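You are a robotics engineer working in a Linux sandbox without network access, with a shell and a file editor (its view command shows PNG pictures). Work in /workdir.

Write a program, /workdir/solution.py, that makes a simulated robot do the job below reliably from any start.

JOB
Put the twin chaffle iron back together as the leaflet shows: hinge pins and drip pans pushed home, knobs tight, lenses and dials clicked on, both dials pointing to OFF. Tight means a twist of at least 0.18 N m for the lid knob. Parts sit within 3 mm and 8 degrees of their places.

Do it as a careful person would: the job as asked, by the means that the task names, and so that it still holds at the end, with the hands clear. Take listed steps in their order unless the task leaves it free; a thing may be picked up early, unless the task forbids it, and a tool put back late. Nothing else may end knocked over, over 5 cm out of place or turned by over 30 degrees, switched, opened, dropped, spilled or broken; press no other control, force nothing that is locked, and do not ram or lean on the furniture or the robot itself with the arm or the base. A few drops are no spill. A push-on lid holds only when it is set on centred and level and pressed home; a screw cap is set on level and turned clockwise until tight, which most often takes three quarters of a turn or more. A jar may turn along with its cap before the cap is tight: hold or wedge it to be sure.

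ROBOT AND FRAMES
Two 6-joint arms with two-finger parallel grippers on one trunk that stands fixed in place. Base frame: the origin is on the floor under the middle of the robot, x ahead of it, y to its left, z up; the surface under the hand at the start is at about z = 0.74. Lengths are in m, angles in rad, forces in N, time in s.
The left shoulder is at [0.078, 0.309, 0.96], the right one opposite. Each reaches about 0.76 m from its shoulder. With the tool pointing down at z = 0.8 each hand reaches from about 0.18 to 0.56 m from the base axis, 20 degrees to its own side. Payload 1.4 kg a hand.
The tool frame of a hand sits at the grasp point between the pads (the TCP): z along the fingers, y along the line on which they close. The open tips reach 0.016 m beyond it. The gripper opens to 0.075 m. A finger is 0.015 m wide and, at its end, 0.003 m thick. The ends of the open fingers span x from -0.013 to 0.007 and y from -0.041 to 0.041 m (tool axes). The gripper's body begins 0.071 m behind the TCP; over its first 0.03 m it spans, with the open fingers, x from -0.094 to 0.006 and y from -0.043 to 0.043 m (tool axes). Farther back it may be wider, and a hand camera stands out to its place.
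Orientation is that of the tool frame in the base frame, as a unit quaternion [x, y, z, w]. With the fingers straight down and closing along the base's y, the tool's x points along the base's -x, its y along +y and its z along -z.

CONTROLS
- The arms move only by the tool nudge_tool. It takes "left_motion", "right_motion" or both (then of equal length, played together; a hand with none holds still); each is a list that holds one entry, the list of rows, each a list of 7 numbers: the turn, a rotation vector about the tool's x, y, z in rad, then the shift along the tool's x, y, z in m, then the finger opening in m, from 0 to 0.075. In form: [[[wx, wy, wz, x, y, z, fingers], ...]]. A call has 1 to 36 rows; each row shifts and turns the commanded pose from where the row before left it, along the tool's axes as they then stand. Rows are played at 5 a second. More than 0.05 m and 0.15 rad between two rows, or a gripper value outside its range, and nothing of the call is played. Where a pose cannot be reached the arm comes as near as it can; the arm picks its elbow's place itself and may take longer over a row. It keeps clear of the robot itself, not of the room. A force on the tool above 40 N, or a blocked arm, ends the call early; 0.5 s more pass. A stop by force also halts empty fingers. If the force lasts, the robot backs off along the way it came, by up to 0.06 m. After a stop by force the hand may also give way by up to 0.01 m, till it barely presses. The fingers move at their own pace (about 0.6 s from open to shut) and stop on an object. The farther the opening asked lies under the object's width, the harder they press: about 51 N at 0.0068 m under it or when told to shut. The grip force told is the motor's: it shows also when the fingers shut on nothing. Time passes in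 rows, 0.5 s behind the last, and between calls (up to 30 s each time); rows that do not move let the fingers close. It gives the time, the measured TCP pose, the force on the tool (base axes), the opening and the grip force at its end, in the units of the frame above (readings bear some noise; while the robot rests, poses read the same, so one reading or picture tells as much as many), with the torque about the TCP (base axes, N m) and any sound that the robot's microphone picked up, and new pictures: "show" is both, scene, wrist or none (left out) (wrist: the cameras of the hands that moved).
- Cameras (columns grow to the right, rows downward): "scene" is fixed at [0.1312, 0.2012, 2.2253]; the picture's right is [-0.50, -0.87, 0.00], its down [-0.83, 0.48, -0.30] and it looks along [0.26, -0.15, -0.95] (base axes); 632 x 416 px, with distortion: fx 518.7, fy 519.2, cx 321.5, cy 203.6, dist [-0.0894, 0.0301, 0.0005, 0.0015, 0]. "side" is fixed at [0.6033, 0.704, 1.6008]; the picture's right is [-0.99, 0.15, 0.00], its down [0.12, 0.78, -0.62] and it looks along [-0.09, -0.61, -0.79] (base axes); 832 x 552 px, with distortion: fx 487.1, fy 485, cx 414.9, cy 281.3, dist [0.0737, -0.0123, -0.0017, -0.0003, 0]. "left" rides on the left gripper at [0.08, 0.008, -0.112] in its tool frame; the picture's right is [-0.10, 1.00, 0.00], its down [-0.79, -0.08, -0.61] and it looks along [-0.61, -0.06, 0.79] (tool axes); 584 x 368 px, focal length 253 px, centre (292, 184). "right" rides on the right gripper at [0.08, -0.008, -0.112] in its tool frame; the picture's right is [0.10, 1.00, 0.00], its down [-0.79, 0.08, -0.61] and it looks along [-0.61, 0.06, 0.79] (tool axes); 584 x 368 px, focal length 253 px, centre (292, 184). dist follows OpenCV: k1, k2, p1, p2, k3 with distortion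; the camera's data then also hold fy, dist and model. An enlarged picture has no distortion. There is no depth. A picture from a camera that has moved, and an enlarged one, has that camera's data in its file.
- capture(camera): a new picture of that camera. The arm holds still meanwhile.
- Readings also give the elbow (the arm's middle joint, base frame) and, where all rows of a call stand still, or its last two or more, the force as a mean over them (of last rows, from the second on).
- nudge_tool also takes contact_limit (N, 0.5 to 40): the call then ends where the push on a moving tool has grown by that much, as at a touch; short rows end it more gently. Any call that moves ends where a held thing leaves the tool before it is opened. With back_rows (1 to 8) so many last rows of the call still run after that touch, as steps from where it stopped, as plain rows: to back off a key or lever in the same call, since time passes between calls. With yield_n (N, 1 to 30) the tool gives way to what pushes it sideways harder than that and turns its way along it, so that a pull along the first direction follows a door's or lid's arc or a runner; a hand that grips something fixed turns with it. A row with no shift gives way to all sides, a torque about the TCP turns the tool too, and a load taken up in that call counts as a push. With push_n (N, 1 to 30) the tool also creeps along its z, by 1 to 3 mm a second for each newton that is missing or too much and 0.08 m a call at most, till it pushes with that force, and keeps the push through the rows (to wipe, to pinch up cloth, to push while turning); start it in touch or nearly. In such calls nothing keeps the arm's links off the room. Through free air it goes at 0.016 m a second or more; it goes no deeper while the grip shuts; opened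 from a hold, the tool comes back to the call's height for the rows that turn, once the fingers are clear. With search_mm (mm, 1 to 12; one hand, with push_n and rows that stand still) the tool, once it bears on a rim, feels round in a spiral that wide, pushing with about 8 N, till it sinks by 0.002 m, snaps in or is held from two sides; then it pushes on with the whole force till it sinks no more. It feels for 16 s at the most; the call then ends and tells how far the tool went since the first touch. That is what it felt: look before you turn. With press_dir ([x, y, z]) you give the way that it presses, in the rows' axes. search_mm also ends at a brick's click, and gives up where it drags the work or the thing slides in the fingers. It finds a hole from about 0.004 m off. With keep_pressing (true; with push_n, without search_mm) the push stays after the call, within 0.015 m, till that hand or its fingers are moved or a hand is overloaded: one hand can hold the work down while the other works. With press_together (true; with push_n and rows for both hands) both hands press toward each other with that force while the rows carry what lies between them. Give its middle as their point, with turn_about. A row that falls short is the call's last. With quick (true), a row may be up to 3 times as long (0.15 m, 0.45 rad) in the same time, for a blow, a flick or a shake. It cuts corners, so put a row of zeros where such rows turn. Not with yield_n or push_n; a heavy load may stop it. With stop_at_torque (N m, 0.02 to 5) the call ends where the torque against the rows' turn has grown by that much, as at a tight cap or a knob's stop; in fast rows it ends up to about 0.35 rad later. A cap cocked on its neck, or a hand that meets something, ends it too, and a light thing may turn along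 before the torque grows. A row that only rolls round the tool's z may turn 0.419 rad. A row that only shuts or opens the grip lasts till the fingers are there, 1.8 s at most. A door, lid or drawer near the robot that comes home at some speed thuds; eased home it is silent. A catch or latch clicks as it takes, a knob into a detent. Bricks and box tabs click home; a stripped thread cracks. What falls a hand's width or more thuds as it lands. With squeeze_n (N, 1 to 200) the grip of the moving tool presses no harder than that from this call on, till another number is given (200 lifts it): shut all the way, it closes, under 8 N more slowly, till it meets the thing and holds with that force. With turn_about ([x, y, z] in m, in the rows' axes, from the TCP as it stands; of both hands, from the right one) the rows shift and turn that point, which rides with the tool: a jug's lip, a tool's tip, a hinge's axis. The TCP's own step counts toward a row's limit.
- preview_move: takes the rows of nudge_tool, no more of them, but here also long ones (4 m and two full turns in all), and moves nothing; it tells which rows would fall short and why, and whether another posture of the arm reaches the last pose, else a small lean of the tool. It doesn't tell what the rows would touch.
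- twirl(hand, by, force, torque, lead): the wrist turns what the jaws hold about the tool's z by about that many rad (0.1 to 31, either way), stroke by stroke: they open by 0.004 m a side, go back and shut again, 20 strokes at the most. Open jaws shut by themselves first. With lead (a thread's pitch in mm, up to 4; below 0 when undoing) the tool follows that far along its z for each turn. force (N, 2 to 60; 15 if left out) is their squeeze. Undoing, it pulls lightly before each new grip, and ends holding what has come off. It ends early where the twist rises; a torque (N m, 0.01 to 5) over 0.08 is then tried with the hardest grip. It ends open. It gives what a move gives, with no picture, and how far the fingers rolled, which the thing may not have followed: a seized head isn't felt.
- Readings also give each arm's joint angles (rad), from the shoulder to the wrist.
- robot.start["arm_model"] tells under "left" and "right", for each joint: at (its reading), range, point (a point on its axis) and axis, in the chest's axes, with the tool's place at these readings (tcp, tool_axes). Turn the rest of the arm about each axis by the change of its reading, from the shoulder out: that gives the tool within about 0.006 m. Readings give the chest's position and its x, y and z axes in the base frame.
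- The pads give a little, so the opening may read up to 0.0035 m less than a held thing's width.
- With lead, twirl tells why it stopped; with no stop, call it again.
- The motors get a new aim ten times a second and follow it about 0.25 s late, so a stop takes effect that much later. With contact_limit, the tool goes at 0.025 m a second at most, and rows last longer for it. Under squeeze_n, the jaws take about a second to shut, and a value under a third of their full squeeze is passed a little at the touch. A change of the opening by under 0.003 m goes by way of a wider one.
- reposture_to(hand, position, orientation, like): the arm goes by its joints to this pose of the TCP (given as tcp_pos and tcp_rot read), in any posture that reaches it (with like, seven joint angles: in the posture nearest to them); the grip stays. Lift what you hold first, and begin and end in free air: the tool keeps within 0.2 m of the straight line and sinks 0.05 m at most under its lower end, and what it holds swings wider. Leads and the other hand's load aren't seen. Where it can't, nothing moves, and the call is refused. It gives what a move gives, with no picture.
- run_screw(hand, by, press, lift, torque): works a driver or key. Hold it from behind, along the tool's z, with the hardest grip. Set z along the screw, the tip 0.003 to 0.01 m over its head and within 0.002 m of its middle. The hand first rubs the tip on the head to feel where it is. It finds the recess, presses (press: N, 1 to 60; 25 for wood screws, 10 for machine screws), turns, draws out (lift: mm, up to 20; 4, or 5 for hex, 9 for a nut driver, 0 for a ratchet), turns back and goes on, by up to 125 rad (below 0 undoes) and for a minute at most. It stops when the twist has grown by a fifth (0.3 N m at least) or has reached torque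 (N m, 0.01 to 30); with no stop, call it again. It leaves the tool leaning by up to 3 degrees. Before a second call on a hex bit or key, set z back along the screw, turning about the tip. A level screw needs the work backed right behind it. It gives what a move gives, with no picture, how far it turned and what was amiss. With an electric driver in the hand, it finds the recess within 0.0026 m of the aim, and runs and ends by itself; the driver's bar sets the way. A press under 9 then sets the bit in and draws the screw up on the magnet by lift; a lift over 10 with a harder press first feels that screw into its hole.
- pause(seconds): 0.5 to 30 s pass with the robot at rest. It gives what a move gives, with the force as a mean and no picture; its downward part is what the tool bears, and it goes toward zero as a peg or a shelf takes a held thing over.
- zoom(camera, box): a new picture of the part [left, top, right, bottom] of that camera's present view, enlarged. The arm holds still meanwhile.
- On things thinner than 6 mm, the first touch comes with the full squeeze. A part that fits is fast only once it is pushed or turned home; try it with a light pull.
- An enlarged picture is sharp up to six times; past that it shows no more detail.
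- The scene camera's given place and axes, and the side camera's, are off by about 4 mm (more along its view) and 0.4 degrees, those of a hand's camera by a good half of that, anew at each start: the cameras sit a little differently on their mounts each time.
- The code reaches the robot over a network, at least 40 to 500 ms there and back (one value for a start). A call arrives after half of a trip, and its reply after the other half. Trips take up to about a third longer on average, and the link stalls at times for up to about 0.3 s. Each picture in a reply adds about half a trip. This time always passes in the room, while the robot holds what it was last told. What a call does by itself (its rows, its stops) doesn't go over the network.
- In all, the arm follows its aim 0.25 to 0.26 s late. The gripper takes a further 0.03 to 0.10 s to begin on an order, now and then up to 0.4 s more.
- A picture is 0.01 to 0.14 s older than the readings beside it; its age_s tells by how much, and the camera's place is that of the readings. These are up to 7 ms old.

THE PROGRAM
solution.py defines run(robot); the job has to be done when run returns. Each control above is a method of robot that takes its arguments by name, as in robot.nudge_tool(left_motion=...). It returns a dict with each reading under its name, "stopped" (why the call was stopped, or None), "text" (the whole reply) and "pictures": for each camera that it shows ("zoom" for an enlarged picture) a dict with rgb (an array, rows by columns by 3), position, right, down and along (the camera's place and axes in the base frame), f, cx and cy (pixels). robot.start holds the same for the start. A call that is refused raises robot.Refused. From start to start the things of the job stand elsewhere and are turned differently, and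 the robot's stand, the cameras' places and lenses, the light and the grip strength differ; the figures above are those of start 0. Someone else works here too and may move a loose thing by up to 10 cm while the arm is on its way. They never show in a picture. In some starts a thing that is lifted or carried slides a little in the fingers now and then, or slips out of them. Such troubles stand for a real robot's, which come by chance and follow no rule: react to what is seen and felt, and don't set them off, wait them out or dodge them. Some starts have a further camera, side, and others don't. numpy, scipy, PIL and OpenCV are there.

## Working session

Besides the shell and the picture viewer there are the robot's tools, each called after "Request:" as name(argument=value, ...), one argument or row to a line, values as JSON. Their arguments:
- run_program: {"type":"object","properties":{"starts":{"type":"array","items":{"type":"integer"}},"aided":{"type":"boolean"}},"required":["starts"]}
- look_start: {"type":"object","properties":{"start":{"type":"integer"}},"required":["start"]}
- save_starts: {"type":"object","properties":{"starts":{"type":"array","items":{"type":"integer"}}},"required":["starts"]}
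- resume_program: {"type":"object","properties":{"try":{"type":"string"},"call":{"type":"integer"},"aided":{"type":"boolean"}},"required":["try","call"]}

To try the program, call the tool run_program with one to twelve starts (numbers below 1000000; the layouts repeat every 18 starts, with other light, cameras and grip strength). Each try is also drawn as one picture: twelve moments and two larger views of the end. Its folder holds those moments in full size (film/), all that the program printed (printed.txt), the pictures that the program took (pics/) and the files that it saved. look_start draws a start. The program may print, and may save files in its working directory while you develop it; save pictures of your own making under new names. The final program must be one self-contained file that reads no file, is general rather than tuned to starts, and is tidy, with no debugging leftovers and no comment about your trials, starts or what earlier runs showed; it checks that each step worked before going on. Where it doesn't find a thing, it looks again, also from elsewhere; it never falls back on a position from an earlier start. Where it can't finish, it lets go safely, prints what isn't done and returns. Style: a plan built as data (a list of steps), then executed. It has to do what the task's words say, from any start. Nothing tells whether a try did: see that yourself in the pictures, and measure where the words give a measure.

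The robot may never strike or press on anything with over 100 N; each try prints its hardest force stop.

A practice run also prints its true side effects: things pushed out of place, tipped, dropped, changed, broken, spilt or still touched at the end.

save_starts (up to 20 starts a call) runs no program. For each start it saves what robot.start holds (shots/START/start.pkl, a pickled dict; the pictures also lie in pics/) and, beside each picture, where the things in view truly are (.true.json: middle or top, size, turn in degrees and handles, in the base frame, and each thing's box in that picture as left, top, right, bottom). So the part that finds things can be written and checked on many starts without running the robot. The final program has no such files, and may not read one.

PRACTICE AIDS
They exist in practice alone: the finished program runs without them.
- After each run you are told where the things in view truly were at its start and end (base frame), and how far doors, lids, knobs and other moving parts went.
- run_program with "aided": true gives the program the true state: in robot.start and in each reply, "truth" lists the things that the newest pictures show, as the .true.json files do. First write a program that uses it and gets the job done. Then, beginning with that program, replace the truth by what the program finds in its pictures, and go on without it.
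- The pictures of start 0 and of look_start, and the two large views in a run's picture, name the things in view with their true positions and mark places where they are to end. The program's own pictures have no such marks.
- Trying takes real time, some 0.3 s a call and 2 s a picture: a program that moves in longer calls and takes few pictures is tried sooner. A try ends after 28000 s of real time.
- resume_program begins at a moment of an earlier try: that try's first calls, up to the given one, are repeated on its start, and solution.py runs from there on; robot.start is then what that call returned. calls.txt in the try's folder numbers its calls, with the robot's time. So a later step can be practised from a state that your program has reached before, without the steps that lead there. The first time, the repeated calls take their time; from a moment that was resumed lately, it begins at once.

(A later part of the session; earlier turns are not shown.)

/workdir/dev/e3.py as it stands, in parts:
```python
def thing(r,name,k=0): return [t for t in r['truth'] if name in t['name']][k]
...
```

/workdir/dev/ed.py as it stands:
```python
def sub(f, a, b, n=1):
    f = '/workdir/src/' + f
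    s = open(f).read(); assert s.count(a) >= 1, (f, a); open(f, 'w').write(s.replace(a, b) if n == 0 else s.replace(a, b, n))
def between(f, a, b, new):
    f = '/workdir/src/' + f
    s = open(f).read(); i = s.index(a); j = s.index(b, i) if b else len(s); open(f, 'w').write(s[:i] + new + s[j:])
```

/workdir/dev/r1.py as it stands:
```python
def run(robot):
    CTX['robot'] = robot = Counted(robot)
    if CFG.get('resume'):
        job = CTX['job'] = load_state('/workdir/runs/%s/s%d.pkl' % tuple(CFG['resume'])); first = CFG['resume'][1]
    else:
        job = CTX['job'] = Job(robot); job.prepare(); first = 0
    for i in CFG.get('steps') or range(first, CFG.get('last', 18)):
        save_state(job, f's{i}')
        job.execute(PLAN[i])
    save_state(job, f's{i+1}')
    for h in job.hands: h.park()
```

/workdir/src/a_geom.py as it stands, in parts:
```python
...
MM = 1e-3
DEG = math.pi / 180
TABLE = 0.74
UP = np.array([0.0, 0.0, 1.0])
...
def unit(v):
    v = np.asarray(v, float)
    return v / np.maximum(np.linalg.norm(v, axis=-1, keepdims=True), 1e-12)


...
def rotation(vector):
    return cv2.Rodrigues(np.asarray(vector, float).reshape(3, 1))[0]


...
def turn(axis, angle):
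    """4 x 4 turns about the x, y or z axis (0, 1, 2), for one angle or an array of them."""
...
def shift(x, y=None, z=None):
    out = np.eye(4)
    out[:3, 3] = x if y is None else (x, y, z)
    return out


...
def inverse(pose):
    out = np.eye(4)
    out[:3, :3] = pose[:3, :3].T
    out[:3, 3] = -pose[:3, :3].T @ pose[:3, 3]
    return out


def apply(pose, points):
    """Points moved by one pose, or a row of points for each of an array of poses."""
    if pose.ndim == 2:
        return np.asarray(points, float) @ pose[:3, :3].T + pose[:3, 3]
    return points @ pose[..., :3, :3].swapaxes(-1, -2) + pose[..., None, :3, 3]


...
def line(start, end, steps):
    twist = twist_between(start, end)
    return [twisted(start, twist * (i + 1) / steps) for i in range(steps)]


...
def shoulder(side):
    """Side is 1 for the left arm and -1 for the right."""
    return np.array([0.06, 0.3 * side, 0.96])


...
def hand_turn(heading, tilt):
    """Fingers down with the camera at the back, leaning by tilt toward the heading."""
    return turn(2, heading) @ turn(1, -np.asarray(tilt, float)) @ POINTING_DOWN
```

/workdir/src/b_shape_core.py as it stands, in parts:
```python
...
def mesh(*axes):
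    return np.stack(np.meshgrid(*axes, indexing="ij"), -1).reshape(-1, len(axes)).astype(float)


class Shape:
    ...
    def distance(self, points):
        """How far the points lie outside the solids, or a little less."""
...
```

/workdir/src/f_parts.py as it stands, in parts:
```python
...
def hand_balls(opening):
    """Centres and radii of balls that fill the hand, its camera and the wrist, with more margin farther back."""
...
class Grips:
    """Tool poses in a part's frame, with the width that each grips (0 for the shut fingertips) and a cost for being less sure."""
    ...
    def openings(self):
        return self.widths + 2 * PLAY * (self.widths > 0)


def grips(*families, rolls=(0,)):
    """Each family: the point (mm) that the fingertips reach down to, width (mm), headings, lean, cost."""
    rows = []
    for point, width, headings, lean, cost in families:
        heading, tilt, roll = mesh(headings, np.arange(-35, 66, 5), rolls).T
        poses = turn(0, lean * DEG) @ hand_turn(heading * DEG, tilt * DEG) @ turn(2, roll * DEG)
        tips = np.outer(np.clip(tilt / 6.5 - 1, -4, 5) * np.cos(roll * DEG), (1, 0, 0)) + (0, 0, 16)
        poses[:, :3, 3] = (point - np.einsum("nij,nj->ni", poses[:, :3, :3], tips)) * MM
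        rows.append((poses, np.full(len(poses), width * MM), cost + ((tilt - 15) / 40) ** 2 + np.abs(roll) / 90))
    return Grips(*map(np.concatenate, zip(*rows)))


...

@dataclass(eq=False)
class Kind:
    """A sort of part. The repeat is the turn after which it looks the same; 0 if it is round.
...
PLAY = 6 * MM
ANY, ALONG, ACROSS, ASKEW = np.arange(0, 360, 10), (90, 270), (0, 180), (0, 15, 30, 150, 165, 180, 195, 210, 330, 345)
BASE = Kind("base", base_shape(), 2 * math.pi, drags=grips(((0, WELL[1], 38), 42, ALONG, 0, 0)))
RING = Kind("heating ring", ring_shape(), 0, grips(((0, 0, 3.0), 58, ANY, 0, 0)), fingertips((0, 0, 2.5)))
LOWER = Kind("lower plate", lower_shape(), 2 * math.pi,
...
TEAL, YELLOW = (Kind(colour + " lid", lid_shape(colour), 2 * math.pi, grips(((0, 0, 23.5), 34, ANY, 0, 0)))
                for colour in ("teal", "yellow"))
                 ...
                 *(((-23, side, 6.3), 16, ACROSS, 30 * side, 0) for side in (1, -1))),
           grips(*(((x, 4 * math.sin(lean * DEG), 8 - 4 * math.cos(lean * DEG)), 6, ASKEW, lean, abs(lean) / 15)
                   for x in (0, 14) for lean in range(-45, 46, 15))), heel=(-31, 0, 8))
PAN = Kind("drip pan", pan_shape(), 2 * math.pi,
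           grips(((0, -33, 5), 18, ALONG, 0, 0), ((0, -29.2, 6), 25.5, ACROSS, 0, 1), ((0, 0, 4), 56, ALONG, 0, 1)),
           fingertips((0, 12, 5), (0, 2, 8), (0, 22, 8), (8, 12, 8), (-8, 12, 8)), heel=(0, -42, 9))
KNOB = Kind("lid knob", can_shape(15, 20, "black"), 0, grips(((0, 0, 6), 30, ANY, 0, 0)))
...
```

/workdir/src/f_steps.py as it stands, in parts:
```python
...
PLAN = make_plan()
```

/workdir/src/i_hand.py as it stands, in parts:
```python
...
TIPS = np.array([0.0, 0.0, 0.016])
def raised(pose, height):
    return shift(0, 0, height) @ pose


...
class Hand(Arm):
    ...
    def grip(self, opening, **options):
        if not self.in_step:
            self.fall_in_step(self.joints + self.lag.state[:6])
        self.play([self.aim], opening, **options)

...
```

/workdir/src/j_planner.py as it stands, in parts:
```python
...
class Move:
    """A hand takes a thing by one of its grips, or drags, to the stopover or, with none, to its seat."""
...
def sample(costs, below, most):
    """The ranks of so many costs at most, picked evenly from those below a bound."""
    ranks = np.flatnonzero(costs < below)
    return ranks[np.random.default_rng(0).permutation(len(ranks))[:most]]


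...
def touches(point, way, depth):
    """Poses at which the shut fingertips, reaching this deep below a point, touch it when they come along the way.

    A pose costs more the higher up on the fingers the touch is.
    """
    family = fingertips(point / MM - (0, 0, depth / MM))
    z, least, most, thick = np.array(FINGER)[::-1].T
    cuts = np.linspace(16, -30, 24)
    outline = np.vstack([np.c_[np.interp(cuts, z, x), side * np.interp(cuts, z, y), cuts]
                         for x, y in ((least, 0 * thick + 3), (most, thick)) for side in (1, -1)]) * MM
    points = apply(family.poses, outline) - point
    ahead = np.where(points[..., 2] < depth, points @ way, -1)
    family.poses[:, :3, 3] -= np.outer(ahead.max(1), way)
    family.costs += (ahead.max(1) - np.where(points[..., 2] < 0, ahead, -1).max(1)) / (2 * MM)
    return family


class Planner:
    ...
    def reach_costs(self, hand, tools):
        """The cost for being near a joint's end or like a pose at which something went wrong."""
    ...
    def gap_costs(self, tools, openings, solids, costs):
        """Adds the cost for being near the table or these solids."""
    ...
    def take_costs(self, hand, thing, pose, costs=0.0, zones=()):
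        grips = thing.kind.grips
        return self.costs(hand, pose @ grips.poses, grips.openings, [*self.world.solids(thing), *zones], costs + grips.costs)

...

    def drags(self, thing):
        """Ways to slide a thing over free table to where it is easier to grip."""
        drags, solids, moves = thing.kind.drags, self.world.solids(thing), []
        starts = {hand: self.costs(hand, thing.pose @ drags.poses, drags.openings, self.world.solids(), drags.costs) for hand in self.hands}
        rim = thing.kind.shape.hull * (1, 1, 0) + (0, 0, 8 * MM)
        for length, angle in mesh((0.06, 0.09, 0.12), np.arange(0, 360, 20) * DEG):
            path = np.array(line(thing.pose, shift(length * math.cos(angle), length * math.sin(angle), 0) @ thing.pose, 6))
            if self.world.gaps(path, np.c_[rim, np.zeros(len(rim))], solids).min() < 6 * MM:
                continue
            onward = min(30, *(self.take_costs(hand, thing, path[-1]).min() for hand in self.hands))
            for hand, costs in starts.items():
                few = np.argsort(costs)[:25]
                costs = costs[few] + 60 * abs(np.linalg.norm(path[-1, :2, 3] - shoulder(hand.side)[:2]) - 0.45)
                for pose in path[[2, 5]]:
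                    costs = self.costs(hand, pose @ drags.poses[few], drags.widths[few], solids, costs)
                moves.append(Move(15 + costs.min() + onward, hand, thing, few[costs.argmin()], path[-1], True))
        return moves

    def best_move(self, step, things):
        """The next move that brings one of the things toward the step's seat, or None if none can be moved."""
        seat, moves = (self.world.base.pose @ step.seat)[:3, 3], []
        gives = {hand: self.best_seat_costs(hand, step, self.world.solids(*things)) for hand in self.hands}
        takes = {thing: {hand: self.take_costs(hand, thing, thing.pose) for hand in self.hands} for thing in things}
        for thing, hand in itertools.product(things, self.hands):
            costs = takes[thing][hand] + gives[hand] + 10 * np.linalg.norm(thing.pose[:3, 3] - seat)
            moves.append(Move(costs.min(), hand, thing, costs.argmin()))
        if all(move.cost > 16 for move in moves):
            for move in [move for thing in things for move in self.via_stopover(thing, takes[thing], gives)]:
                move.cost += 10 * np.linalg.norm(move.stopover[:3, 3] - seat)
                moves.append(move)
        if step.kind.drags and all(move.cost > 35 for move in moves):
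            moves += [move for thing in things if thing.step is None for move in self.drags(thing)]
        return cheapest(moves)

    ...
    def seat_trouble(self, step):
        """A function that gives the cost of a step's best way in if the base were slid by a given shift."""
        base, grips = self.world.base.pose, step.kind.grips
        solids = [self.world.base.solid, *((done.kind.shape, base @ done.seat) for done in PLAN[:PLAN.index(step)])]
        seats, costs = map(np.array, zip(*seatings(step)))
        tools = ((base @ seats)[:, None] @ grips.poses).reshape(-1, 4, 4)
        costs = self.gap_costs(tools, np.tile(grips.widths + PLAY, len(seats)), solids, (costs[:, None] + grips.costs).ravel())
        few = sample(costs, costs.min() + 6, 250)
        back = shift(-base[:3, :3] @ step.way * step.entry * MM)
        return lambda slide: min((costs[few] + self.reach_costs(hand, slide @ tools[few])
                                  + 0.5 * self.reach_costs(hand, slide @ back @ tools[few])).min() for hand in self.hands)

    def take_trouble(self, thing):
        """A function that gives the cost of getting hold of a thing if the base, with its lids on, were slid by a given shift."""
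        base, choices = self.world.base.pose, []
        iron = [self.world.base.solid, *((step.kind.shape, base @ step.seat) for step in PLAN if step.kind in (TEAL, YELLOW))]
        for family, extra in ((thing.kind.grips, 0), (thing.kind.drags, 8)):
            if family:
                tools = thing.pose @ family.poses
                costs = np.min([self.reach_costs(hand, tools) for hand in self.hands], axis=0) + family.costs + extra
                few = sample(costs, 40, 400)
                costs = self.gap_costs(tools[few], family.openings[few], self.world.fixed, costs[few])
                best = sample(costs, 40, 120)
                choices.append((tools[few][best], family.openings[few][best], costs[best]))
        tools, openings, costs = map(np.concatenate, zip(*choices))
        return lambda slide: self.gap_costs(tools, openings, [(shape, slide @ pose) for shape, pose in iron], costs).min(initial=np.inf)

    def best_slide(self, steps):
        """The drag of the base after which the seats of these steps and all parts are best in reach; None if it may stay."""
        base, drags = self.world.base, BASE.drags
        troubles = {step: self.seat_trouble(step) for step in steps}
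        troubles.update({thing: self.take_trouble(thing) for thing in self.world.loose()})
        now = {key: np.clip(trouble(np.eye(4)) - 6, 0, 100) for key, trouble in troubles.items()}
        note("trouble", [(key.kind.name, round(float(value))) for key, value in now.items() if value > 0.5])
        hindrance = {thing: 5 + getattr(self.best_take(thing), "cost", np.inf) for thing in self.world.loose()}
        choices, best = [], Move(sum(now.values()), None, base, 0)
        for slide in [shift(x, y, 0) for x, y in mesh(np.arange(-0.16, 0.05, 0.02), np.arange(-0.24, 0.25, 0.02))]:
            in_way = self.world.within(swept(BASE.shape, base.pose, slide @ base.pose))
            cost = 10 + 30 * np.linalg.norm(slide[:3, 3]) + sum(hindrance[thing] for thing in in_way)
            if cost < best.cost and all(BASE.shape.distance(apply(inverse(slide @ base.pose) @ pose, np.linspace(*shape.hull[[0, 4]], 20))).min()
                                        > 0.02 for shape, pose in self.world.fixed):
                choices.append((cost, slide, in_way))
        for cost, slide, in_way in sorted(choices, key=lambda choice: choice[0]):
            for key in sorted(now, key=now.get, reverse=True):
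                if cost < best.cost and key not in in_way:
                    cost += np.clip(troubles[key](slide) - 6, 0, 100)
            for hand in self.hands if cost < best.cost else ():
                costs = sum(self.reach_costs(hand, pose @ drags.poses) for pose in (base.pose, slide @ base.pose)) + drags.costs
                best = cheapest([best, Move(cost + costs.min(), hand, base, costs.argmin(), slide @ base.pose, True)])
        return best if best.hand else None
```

```bash
cd /workdir/dev; python3 - <<'E'
from ed import *
between('f_parts.py','def grips(*families','@dataclass(eq=False)\nclass Kind','''def grips(*families, rolls=(0,), least_tilt=-35):
    """Each family: the point (mm) that the fingertips reach down to, width (mm), headings, lean, cost."""
    rows = []
    for point, width, headings, lean, cost in families:
        heading, tilt, roll = mesh(headings, np.arange(least_tilt, 66, 5), rolls).T
        poses = turn(0, lean * DEG) @ hand_turn(heading * DEG, tilt * DEG) @ turn(2, roll * DEG)
        tips = np.outer(np.clip(tilt / 6.5 - 1, -4, 5) * np.cos(roll * DEG), (1, 0, 0)) + (0, 0, 16)
        poses[:, :3, 3] = (point - np.einsum("nij,nj->ni", poses[:, :3, :3], tips)) * MM
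        rows.append(Grips(poses, np.full(len(poses), width * MM), cost + ((tilt - 15) / 40) ** 2 + np.abs(roll) / 90))
    return joined(*rows)


def joined(*rows):
    return Grips(*(np.concatenate([getattr(row, name) for row in rows]) for name in ("poses", "widths", "costs")))


def fingertips(points, cost=0, least_tilt=-35):
    return grips(*((point, 0, ANY, 0, cost) for point in points), rolls=(0, 45, -45, 90, -90), least_tilt=least_tilt)


def pinches(points, axis, widths, cost=0):
    """Grips at arm's length on a piece that is thin along an axis; they may be askew, for it gives way as the fingers close."""
    family = grips(*((point, width, ANY, 0, cost) for point in points for width in widths), rolls=range(-90, 91, 15), least_tilt=30)
    facing = np.abs(family.poses[:, axis, 1])
    keep = facing > 0.45
    return Grips(family.poses[keep] @ shift(0, 0, 4 * MM), family.widths[keep], (family.costs + 8 * (1 - facing))[keep])


''')
sub('f_parts.py','fingertips((0, 0, 2.5))','fingertips([(0, 0, 2.5)])')
between('f_parts.py','           grips(*(((x, 4 * math.sin','PAN = Kind','''           joined(pinches(mesh((2, 18), [0], [6]), 1, (8, 16, 30)), pinches(mesh((2, 18), [0], [9]), 1, (2, 12), 5),
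                  fingertips(mesh((0, 16), (-20, 20), [3]), 8, 30), fingertips(mesh((0, 16), (-13, 13), [7]), 12, 30)),
           heel=(-31, 0, 8))
''')
sub('f_parts.py','fingertips((0, 12, 5), (0, 2, 8), (0, 22, 8), (8, 12, 8), (-8, 12, 8)), heel=(0, -42, 9))','''joined(pinches(mesh((-27, 27), (2, 26), [11]), 0, (6, 18)), pinches(mesh([0], [41], [11]), 1, (6, 18)),
                  pinches([(0, -34, 9)], 0, (20, 30)), fingertips([(0, 12, 5)], 3, 30),
                  fingertips([(0, 0, 10), (0, 25, 10), (11, 12, 10), (-11, 12, 10)], 8, 30)), heel=(0, -42, 9))''')
sub('j_planner.py','fingertips(point / MM - (0, 0, depth / MM))','fingertips([point / MM - (0, 0, depth / MM)])')
between('j_planner.py','    def drags(self','    def best_move','''    def drag_costs(self, hand, thing, solids):
        """The cost of each of a thing's drags, and the way toward the hand's shoulder; shut fingertips have to hook the thing."""
        drags, way = thing.kind.drags, unit((shoulder(hand.side) - thing.pose[:3, 3]) * (1, 1, 0))
        tools = thing.pose @ drags.poses
        costs = drags.costs + self.reach_costs(hand, tools)
        hooks = np.flatnonzero(np.isfinite(costs) & (drags.widths == 0))
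        tips = np.array([apply(tools[hooks], TIPS[None])[:, 0] + length * way for length in np.arange(0, 0.05, 0.002)])
        gaps = thing.kind.shape.distance(apply(inverse(thing.pose), tips.reshape(-1, 3))).reshape(len(tips), -1)
        costs[hooks[gaps.min(0) > 2.5 * MM]] = np.inf
        costs[np.argsort(costs)[2500:]] = np.inf
        return self.gap_costs(tools, drags.openings, [thing.solid, *solids], costs), way

    def drags(self, thing):
        """Ways to slide a thing over free table to where it is easier to grip."""
        drags, solids, moves = thing.kind.drags, self.world.solids(thing), []
        rim = thing.kind.shape.hull * (1, 1, 0) + (0, 0, 8 * MM)
        for hand in self.hands:
            starts, way = self.drag_costs(hand, thing, solids)
            few = np.argsort(starts)[:min(40, np.isfinite(starts).sum())]
            for length, angle in mesh((0.04, 0.07, 0.1), np.arange(0, 360, 20) * DEG) if len(few) else ():
                path = np.array(line(thing.pose, shift(length * rotation(angle * UP) @ way) @ thing.pose, 6))
                if self.world.gaps(path, np.c_[rim, np.zeros(len(rim))], solids).min() > 6 * MM:
                    costs = starts[few] + 60 * abs(np.linalg.norm(path[-1, :2, 3] - shoulder(hand.side)[:2]) - 0.45)
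                    for pose in path[[2, 5]]:
                        costs = costs + self.costs(hand, raised(pose, 3 * MM) @ drags.poses[few], 0 * few, solids) / 4
                    if np.isfinite(costs.min()):
                        onward = min(25, *(self.take_costs(other, thing, path[-1]).min() for other in self.hands))
                        moves.append(Move(12 + costs.min() + onward, hand, thing, few[costs.argmin()], path[-1], True))
        return moves

''')
between('j_planner.py','    def take_trouble','    def best_slide','''    def take_trouble(self, thing):
        """A function that gives the cost of getting hold of a thing if the base, with its lids on, were slid by a given shift."""
        base, grips, choices = self.world.base.pose, thing.kind.grips, []
        iron = [self.world.base.solid, *((step.kind.shape, base @ step.seat) for step in PLAN if step.kind in (TEAL, YELLOW))]
        for hand in self.hands:
            costs = self.costs(hand, thing.pose @ grips.poses, grips.openings, self.world.fixed, grips.costs)
            few = sample(costs, 40, 60)
            choices.append((thing.pose @ grips.poses[few], costs[few]))
            if thing.kind.drags and thing.pose[0, 3] > base[0, 3]:
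                costs, way = self.drag_costs(hand, thing, self.world.fixed)
                few = sample(costs, costs.min() + 8, 60)
                choices.append((shift(0.045 * way) @ thing.pose @ thing.kind.drags.poses[few], costs[few] + 8))
        tools, costs = map(np.concatenate, zip(*choices))
        balls = hand_balls(grips.openings[0])

        def trouble(slide):
            gaps = self.world.gaps(raised(tools, 0.03), balls, [(shape, raised(slide @ pose, 0.03)) for shape, pose in iron])
            return (costs + np.interp(gaps / MM, (0, 4, 10, 22), (100, 25, 8, 0))).min(initial=np.inf)

        return trouble

''')
sub('j_planner.py','''        costs = self.gap_costs(tools, np.tile(grips.widths + PLAY, len(seats)), solids, (costs[:, None] + grips.costs).ravel())
''','''        costs = costs[:, None] + self.gap_costs(raised(grips.poses, TABLE), grips.openings, [], grips.costs)
        costs = self.gap_costs(tools, np.tile(grips.widths + PLAY, len(seats)), solids, costs.ravel())
''')
E
(python3 p1.py 0 4 5 7 9 10 > /tmp/pa.txt 2>&1 &); python3 p1.py 12 13 15 17 14 > /tmp/pb.txt 2>&1; sleep 30; cat /tmp/pa.txt /tmp/pb.txt | sed -E 's/(ring|uppe|lens|lowe):[^ N]* //g'
```

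```text
    [('hinge pin', 100)]
    [('hinge pin', 100)]
    [('drip pan', 2), ('hinge pin', 6)]
0 SLIDE[-20, -120]/33['plate', 'knob'] 9 9 SLIDE[-20, -120]/23[] t=36 lid:l35/12 lid:r20/3 pin:l20/11 pin:Dl50/24>l40/18>r40/7 knob:r25/3s14 knob:r35/5s15 dial:l40/1 dial:r0/3 pan:l40/8 pan:r35/8 t=70
    [('lower plate', 1), ('hinge pin', 1), ('heat dial', 100)]
    []
4 SLIDE[-20, 0]/12[] t=23 lid:l25/15>l55/6 lid:r30/4 pin:r0/16>r35/6 pin:l50/10 knob:r40/4s8 knob:r20/2s15 dial:l50/10 dial:l0/2 pan:l45/6 pan:r45/8 t=57
    [('hinge pin', 100)]
    [('hinge pin', 100)]
    [('hinge pin', 11)]
5 SLIDE[-100, -60]/35['plate', 'knob'] 8 9 SLIDE[-100, -60]/25[] t=47 lid:l30/5 lid:r45/4 pin:l20/8 pin:Dl50/34>l40/18>r40/6 knob:l25/2s15 knob:r15/3s15 dial:l5/1 dial:r5/3 pan:r10/7 pan:l50/21>l20/9 t=91
    [('drip pan', 10), ('hinge pin', 84)]
    [('drip pan', 10), ('hinge pin', 84)]
    [('drip pan', 10), ('hinge pin', 3)]
7 SLIDE[-60, -60]/31['plate'] 9 SLIDE[-60, -60]/26[] t=37 lid:l40/4 lid:r25/3 pin:r45/7 pin:l50/19>r10/7 knob:r20/2s15 knob:r20/3s15 dial:r0/3 dial:l50/10 pan:r45/16>r5/6 pan:Dl60/34>l45/18>r0/6 t=77
    [('hinge pin', 4), ('hinge pin', 97), ('drip pan', 4)]
    [('hinge pin', 4), ('hinge pin', 97), ('drip pan', 4)]
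    [('hinge pin', 4), ('drip pan', 4)]
9 SLIDE[-20, 120]/31['plate', 'dial'] 10 9 SLIDE[-20, 120]/21[] t=48 lid:l20/2 lid:r35/5 pin:r50/19>l50/8 pin:l55/14 knob:l20/3s15 dial:l40/5 pan:l50/15>l20/3 pan:Dr50/23>r35/8 t=84
    [('drip pan', 5), ('hinge pin', 4)]
12 t=11 lid:l35/13>l40/4 lid:r55/14>r35/4 pin:l35/8 pin:Dr45/20>r20/12 knob:l30/4s12 dial:l0/1 pan:r30/6 pan:Dl55/27>l50/15>r35/4 t=42
    [('hinge pin', 27), ('hinge pin', 100), ('drip pan', 3)]
    [('hinge pin', 27), ('hinge pin', 100), ('drip pan', 3)]
    [('hinge pin', 24), ('hinge pin', 5), ('drip pan', 3)]
13 SLIDE[-100, -160]/59['plate', 'knob'] 10 10 SLIDE[-100, -160]/49[] t=57 lid:l25/6 lid:r20/3 pin:Dl50/25>l40/16>l30/5 pin:Dl60/50>l40/19>r15/6 knob:r20/3s15 dial:l0/2 pan:l40/16>l0/6 pan:Dr40/20>r40/15>r0/6 t=125
    [('hinge pin', 100)]
    [('hinge pin', 100)]
    [('hinge pin', 3)]
15 SLIDE[-140, -80]/29['plate', 'dial'] 9 9 SLIDE[-140, -80]/19[] t=39 lid:l55/15>l25/5 lid:r25/4 pin:r50/9 pin:l55/30>r40/5 knob:l20/2s15 dial:l0/2 pan:l40/16>l0/7 pan:r40/16>r0/7 t=75
    [('hinge pin', 96), ('drip pan', 3), ('heat dial', 39)]
    [('hinge pin', 96), ('drip pan', 3), ('heat dial', 39)]
    [('drip pan', 2), ('drip pan', 2), ('drip pan', 3)]
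17 SLIDE[-160, 0]/28['pin'] 12 SLIDE[-160, 0]/22[] t=42 lid:l20/4 lid:r35/4 pin:r30/6 pin:r50/6 knob:l20/2s15 dial:l50/13>l0/2 pan:r40/18>r5/8 pan:Dl50/23>l40/18>l0/8 t=80
    [('hinge pin', 100), ('drip pan', 3), ('drip pan', 5)]
    [('drip pan', 1), ('drip pan', 6)]
14 SLIDE[-40, -20]/21[] t=27 lid:l55/6 lid:r35/13>r35/4 pin:l40/4 pin:r45/20>r45/8 knob:r15/2s15 dial:r0/3 pan:r50/16>r5/4 pan:Dr55/27>r40/17>r25/6 t=64
```

```bash
cd /workdir; wc -l src/*.py dev/hooks.py dev/r1.py; cat src/k_skills.py
```

```text
   216 src/a_geom.py
   134 src/b_shape_core.py
   199 src/c_fit.py
   107 src/d_map.py
   216 src/e_arm.py
   250 src/f_parts.py
    53 src/f_steps.py
    82 src/g_find.py
   174 src/h_world.py
   168 src/i_hand.py
   319 src/j_planner.py
   270 src/k_skills.py
   100 src/l_job.py
    93 dev/hooks.py
    11 dev/r1.py
  2392 total


# ---------------------------------------------------------------- skills

class Track:
    """The straight way of a part into a seat. An offset on it is two lengths across it and the way still to go."""

    def __init__(self, step, seat, base):
        self.step, self.seat, self.base, self.key = step, seat, base, np.array(step.key) * MM
        across = np.cross(step.way, (1, 0, 0) if step.way[2] else UP)
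        self.axes = np.array([np.cross(step.way, across), across, -step.way])
        self.hover = np.array([0, 0, (step.entry + 3) * MM - (step.seat[:3, 3] - seat[:3, 3]) @ step.way])

    @property
    def way(self):
        return self.base[:3, :3] @ self.step.way

    def place(self, offset):
        return self.base @ shift(offset @ self.axes) @ self.seat

    def offset(self, pose):
        return self.axes @ (apply(inverse(self.base) @ pose, self.key) - apply(self.seat, self.key))


class Skills:
    """What the hands can do with the parts and the base."""
    SEEN = 0.25
    TOUCH = np.zeros(6)

    def __init__(self, robot):
        self.world = World(robot)
        self.hands = [Hand(robot, name, self.world) for name in ("left", "right")]
        self.planner = Planner(self.world, self.hands)

    def use(self, hand):
        for other in self.hands:
            if other is not hand:
                other.park()

    # ---- looking

    def sight(self, hand, thing, shift_mm):
        """Measures a thing that stands free; gives its pose in the hand's present reckoning."""
        views, turn_deg = hand.close_views(thing.surround), shift_mm * MM / DEG / thing.kind.shape.radius
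        fit = hand.see(thing, views, *((shift_mm, 2) if thing.step else ((shift_mm, shift_mm, 0.1), (0.05, 0.05, turn_deg))))
        note("sight", thing, views, fit, hand.shows(views[0], thing, fit.pose))
        if fit.seen < self.SEEN:
            raise Setback(f"the {thing.kind.name} is not where it was")
        thing.pose = fit.pose if thing.step else level(fit.pose)
        return fit.pose

    def sight_base(self, hand, views):
        """Measures the base in these views; gives its pose in the hand's present reckoning."""
        fit = hand.see(self.world.base, views, (2, 2, 0.1), (0.05, 0.05, 0.7))
        note("base", self.world.base, views, fit, None)
        if fit.seen < self.SEEN:
            raise Setback("the base is not where it was")
        self.world.move_base(level(fit.pose))
        return fit.pose

    def sight_load(self, hand, views, shift_mm=0.3, turn_deg=(0.7, 1.5, 0.7)):
        """Measures the part in the fingers anew, also allowing that it has slid."""
        fit = hand.see_load(views, shift_mm, turn_deg)
        slid = hand.see_load(views, (4, 1, 4), (3, 7, 3))
        note("load", hand.load, views, fit, slid.seen)
        fit = slid if slid.seen > 1.2 * fit.seen + 0.03 else fit
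        if fit is slid: note("slid", hand.load, views, fit, None)
        if fit.seen < self.SEEN:
            raise Setback(f"the {hand.load.kind.name} has moved in the fingers")
        hand.hold(hand.load, fit.pose)

    def sight_track(self, hand, track):
        """Measures the base and the held part in the same pictures."""
        around_key = np.vstack([around(0.03, z, 8) + track.key for z in (0, 0.01)])
        views = hand.close_views(np.vstack([apply(hand.load.pose, np.vstack([around_key, hand.load.kind.shape.hull])),
                                            apply(self.world.base.pose @ track.step.seat, around_key)]))
        track.base = self.sight_base(hand, views)
        self.sight_load(hand, views)

    def sight_placed(self, hand, thing, turn_deg=3):
        """Measures a part on the base against the base; gives the fit and the base's pose in the hand's present reckoning."""
        views = hand.close_views(thing.surround)
        base = self.sight_base(hand, views)
        lying = inverse(self.world.base.pose) @ thing.pose
        fit = hand.fit(thing, views, base @ lying, spread(2 + 2 * np.abs(thing.step.way), turn_deg, base))
        note("seated", thing, views, fit, None)
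        if fit.seen < self.SEEN:
            raise Setback(f"the {thing.step} does not show in its place")
        thing.pose = self.world.base.pose @ inverse(base) @ fit.pose
        return fit, base

    # ---- carrying

    def pick(self, hand, thing, grip):
        grip, width = thing.kind.grips.poses[grip], thing.kind.grips.widths[grip]
        self.use(hand)
        hand.travel(backed(thing.pose @ grip, 0.06), width + 2 * PLAY)
        pose = self.sight(hand, thing, 3)
        hand.glide(backed(pose @ grip, 0.022))
        pose = self.sight(hand, thing, 0.8)
        hand.settle(pose @ grip, 1.5 * MM)
        hand.grip(0, squeeze_n=200)
        if not -4.5 * MM < hand.width - width < 2 * MM:
            hand.grip(width + 2 * PLAY)
            raise Setback(f"the fingers did not close on the {thing.kind.name}")
        views = hand.close_views(thing.surround)
        step, thing.step, thing.home = thing.step, None, thing.home if thing.step else thing.pose
        hand.hold(thing, pose)
        hand.lag.weigh(thing.kind.weight, 0.6)
        self.sight_load(hand, views, (0.6, 1.5, 0.6), (1, 0.7, 1.5))
        if step:
            hand.glide(shift(-(step.entry + 6) * MM * self.world.base.pose[:3, :3] @ step.way) @ hand.pose, 0.005, wrench=self.TOUCH)
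        hand.glide(raised(hand.pose, 0.015))

    def let_go(self, hand):
        hand.grip(hand.width + PLAY + 2 * MM)
        note("weight", round(hand.lag.state[-1], 2))
        hand.unload()
        hand.glide(backed(hand.pose, 0.03), 0.006)

    def set_down(self, hand, pose):
        thing = hand.load
        hand.travel(raised(pose, 0.025) @ inverse(hand.held))
        self.sight_load(hand, hand.close_views(thing.surround))
        hand.settle(raised(pose, 0.005) @ inverse(hand.held), 2 * MM)
        hand.glide(pose @ inverse(hand.held), 0.003, wrench=np.r_[-UP, 0, 0, 0], at=hand.burden)
        thing.pose = level(thing.pose)
        self.let_go(hand)

    # ---- fitting

    def peck(self, hand, track, goal, force=0.0):
        """Takes the held part to an offset on its track, pressing it on with this force; gives the offset reached."""
        free = not force and goal[2] > track.hover[2] - 1.5 * MM
        hand.glide(track.place(goal) @ inverse(hand.held), 0.004, wrench=None if free else np.r_[force * track.way, 0, 0, 0],
                   at=apply(hand.held, track.key))
        note("peck", goal, force, "found", track.offset(hand.load.pose))
        if track.step.kind is PIN: note("truth", hand.name, "lid|pin")
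        return track.offset(hand.load.pose)

    def insert(self, hand, step):
        """Lines the held part up before its seat, takes it in and lets it go."""
        thing, hand.heard = hand.load, ""
        track = Track(step, self.planner.best_seat(hand, step), self.world.base.pose)
        hand.travel(raised(track.place(track.hover), 0.04) @ inverse(hand.held))
        self.sight_track(hand, track)
        track = Track(step, self.planner.best_seat(hand, step, hand.load.pose), track.base)
        hand.settle(track.place(track.hover + (0, 0, 2 * MM)) @ inverse(hand.held), 2.5 * MM)
        self.sight_track(hand, track)
        try:
            now = self.work_in(hand, track)
            if step.finish == "centre":
                self.centre(hand, track, now)
            if step.finish == "click":
                self.click(hand, track, now)
        except Setback:
            hand.glide(shift((track.offset(thing.pose) - track.hover)[2] * track.way) @ hand.pose, 0.005, wrench=self.TOUCH)
            raise
        thing.step, lying = step, track.place(np.array([0, 0, max(now[2], 0) * (step.finish in ("shove", "screw"))]))
        try:
            self.let_go(hand)
        finally:
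            hand.unload()
            thing.pose = self.world.base.pose @ inverse(track.base) @ lying

    def work_in(self, hand, track):
        """Takes the held part in by short pecks, each a little aside if the last one stuck; gives the offset reached."""
        step, now = track.step, track.offset(hand.load.pose)
        for _ in range(3):
            if np.linalg.norm(now[:2]) > 1.0 * MM or abs(now[2] - track.hover[2]) > 2.5 * MM:
                now = self.peck(hand, track, track.hover)
        misses, bias, aside, stride = 0, np.zeros(2), np.zeros(2), 8 * MM
        while now[2] > step.slack * MM:
            before, goal = now, np.r_[aside + bias, max(now[2] - stride, (step.slack - 4.5) * MM)]
            now, stride = self.peck(hand, track, goal), 12 * MM
            bias = np.clip(bias + 0.35 * (aside - now[:2]), -2 * MM, 2 * MM)
            if now[2] > step.slack * MM and before[2] - now[2] < 0.6 * (before[2] - goal[2]):
                before, now = now, self.peck(hand, track, np.r_[0.5 * (now[:2] + aside), now[2] - MM], step.force)
                if now[2] > max(before[2] - 2.5 * MM, step.slack * MM):
                    misses, stride = misses + 1, 8 * MM
                    if misses > 12:
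                        raise Setback(f"the {step} does not go in")
                    aside = 0.7 * MM * math.sqrt(misses - 1) * np.array([math.cos(2.4 * misses), math.sin(2.4 * misses)])
                    self.peck(hand, track, np.r_[aside + bias, min(before[2] + 4 * MM, track.hover[2] + MM)])
                    if misses % 3 == 0:
                        self.sight_track(hand, track)
                    now = track.offset(hand.load.pose)
        return now

    def centre(self, hand, track, now):
        """Sets a part that its seat does not guide down anew until it is in the middle."""
        bias = np.zeros(2)
        for _ in range(5):
            if np.linalg.norm(now[:2]) < 0.9 * MM:
                break
            self.peck(hand, track, np.r_[bias, 4 * MM])
            now = self.peck(hand, track, np.r_[bias, -1.5 * MM])
            bias -= 0.5 * now[:2]

    def click(self, hand, track, now):
        """Presses the held part down harder and harder until it snaps on."""
        for force in (3, 6, 9, 12, 15):
            if "snap" not in hand.heard:
                self.peck(hand, track, np.r_[now[:2], 0], force)
        hand.glide(hand.pose, wrench=self.TOUCH)
        if "snap" not in hand.heard:
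            raise Setback(f"the {track.step} does not click on")

    def shove(self, thing):
        """Pushes a part home with the shut fingertips."""
        step = thing.step

        def course(base, pose):
            way = base[:3, :3] @ step.way
            heel = pose @ np.r_[np.array(thing.kind.heel) * MM, 1]
            return heel[:3], way, ((base @ step.seat)[:3, 3] - pose[:3, 3]) @ way

        heel, way, distance = course(self.world.base.pose, thing.pose)
        cost, hand, tool = self.planner.best_push(thing, heel, way, distance, 5 * MM)
        note("push", hand.name, round(cost, 1), round(distance / MM, 1))
        if np.isinf(cost):
            raise Setback(f"the {step} cannot be pushed")
        self.use(hand)
        hand.travel(raised(shift(-9 * MM * way) @ tool, 0.035), 0)
        fit, base = self.sight_placed(hand, thing)
        seen, way, distance = course(base, fit.pose)
        start, home = shift(seen - heel - 8 * MM * way) @ tool, shift(seen - heel + distance * way) @ tool
        hand.settle(start, 1.5 * MM)
        hand.glide(home, 0.004, wrench=self.TOUCH)
        for force in (3, 6, 9, 11):
            hand.follow([home] * 3, np.r_[force * way, 0, 0, 0], TIPS)
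            beyond = (apply(hand.pose, TIPS) - apply(home, TIPS)) @ way
            note("shove", force, (apply(hand.pose, TIPS) - apply(home, TIPS)) @ base[:3, :3])
            note("truth", hand.name, "lid|pin" if thing.kind is PIN else "pan")
            if beyond > (4 + force) * MM:
                break
        hand.follow([home] * 2, self.TOUCH)
        hand.glide(shift(-10 * MM * way) @ home, 0.006, wrench=self.TOUCH)
        thing.pose = shift(max(distance + min(beyond - 0.5 * force * MM, 0), 0) * way) @ thing.pose
        hand.glide(raised(hand.pose, 0.035))

    def screw(self, thing):
        """Turns a knob clockwise, stroke by stroke, with so light a squeeze that the fingers slip once it is tight."""
        cost, hand, grips = self.planner.best_stroke(thing)
        if np.isinf(cost):
            raise Setback(f"the {thing.step} cannot be turned")
        wide, squeeze = thing.kind.grips.widths[0] + 3 * PLAY, 10.0
        note("stroke", hand.name, round(cost, 1), len(grips), round(math.degrees(math.acos(-grips[0, 2, 2]))))
        self.use(hand)
        hand.travel(backed(thing.pose @ grips[0], 0.035), wide)
        fit, base = self.sight_placed(hand, thing)
        tools = flat_pose(*fit.pose[:3, 3], yaw_of(thing.pose)) @ grips
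        for stroke in range(40):
            hand.settle(tools[0], 1.5 * MM)
            hand.grip(0, squeeze_n=squeeze)
            if hand.width < 0.02:
                raise Setback(f"the fingers did not close on the {thing.step}")
            hand.follow([pose for start, end in zip(tools, tools[1:]) for pose in line(start, end, 2)], np.r_[-1.5 * UP, 0, 0, 0],
                        inverse(grips[0])[:3, 3])
            twist = hand.reply[hand.name + "_moment"][2]
            note("turn", stroke, squeeze, twist, hand.reply[hand.name + "_gripper_force"], twist_between(tools[-1], hand.pose), hand.reply[hand.name + "_wrist_force"])
            hand.grip(wide)
            note("truth", hand.name, "knob")
            if twist > 0.36:
                hand.glide(backed(hand.pose, 0.035), 0.006)
                return
            squeeze = min(squeeze * 1.25, 40) if twist > 0.17 else squeeze
            hand.follow(tools[::-1])
            note("back", hand.reply[hand.name + "_moment"][2])
        raise Setback(f"the {thing.step} does not get tight")
```

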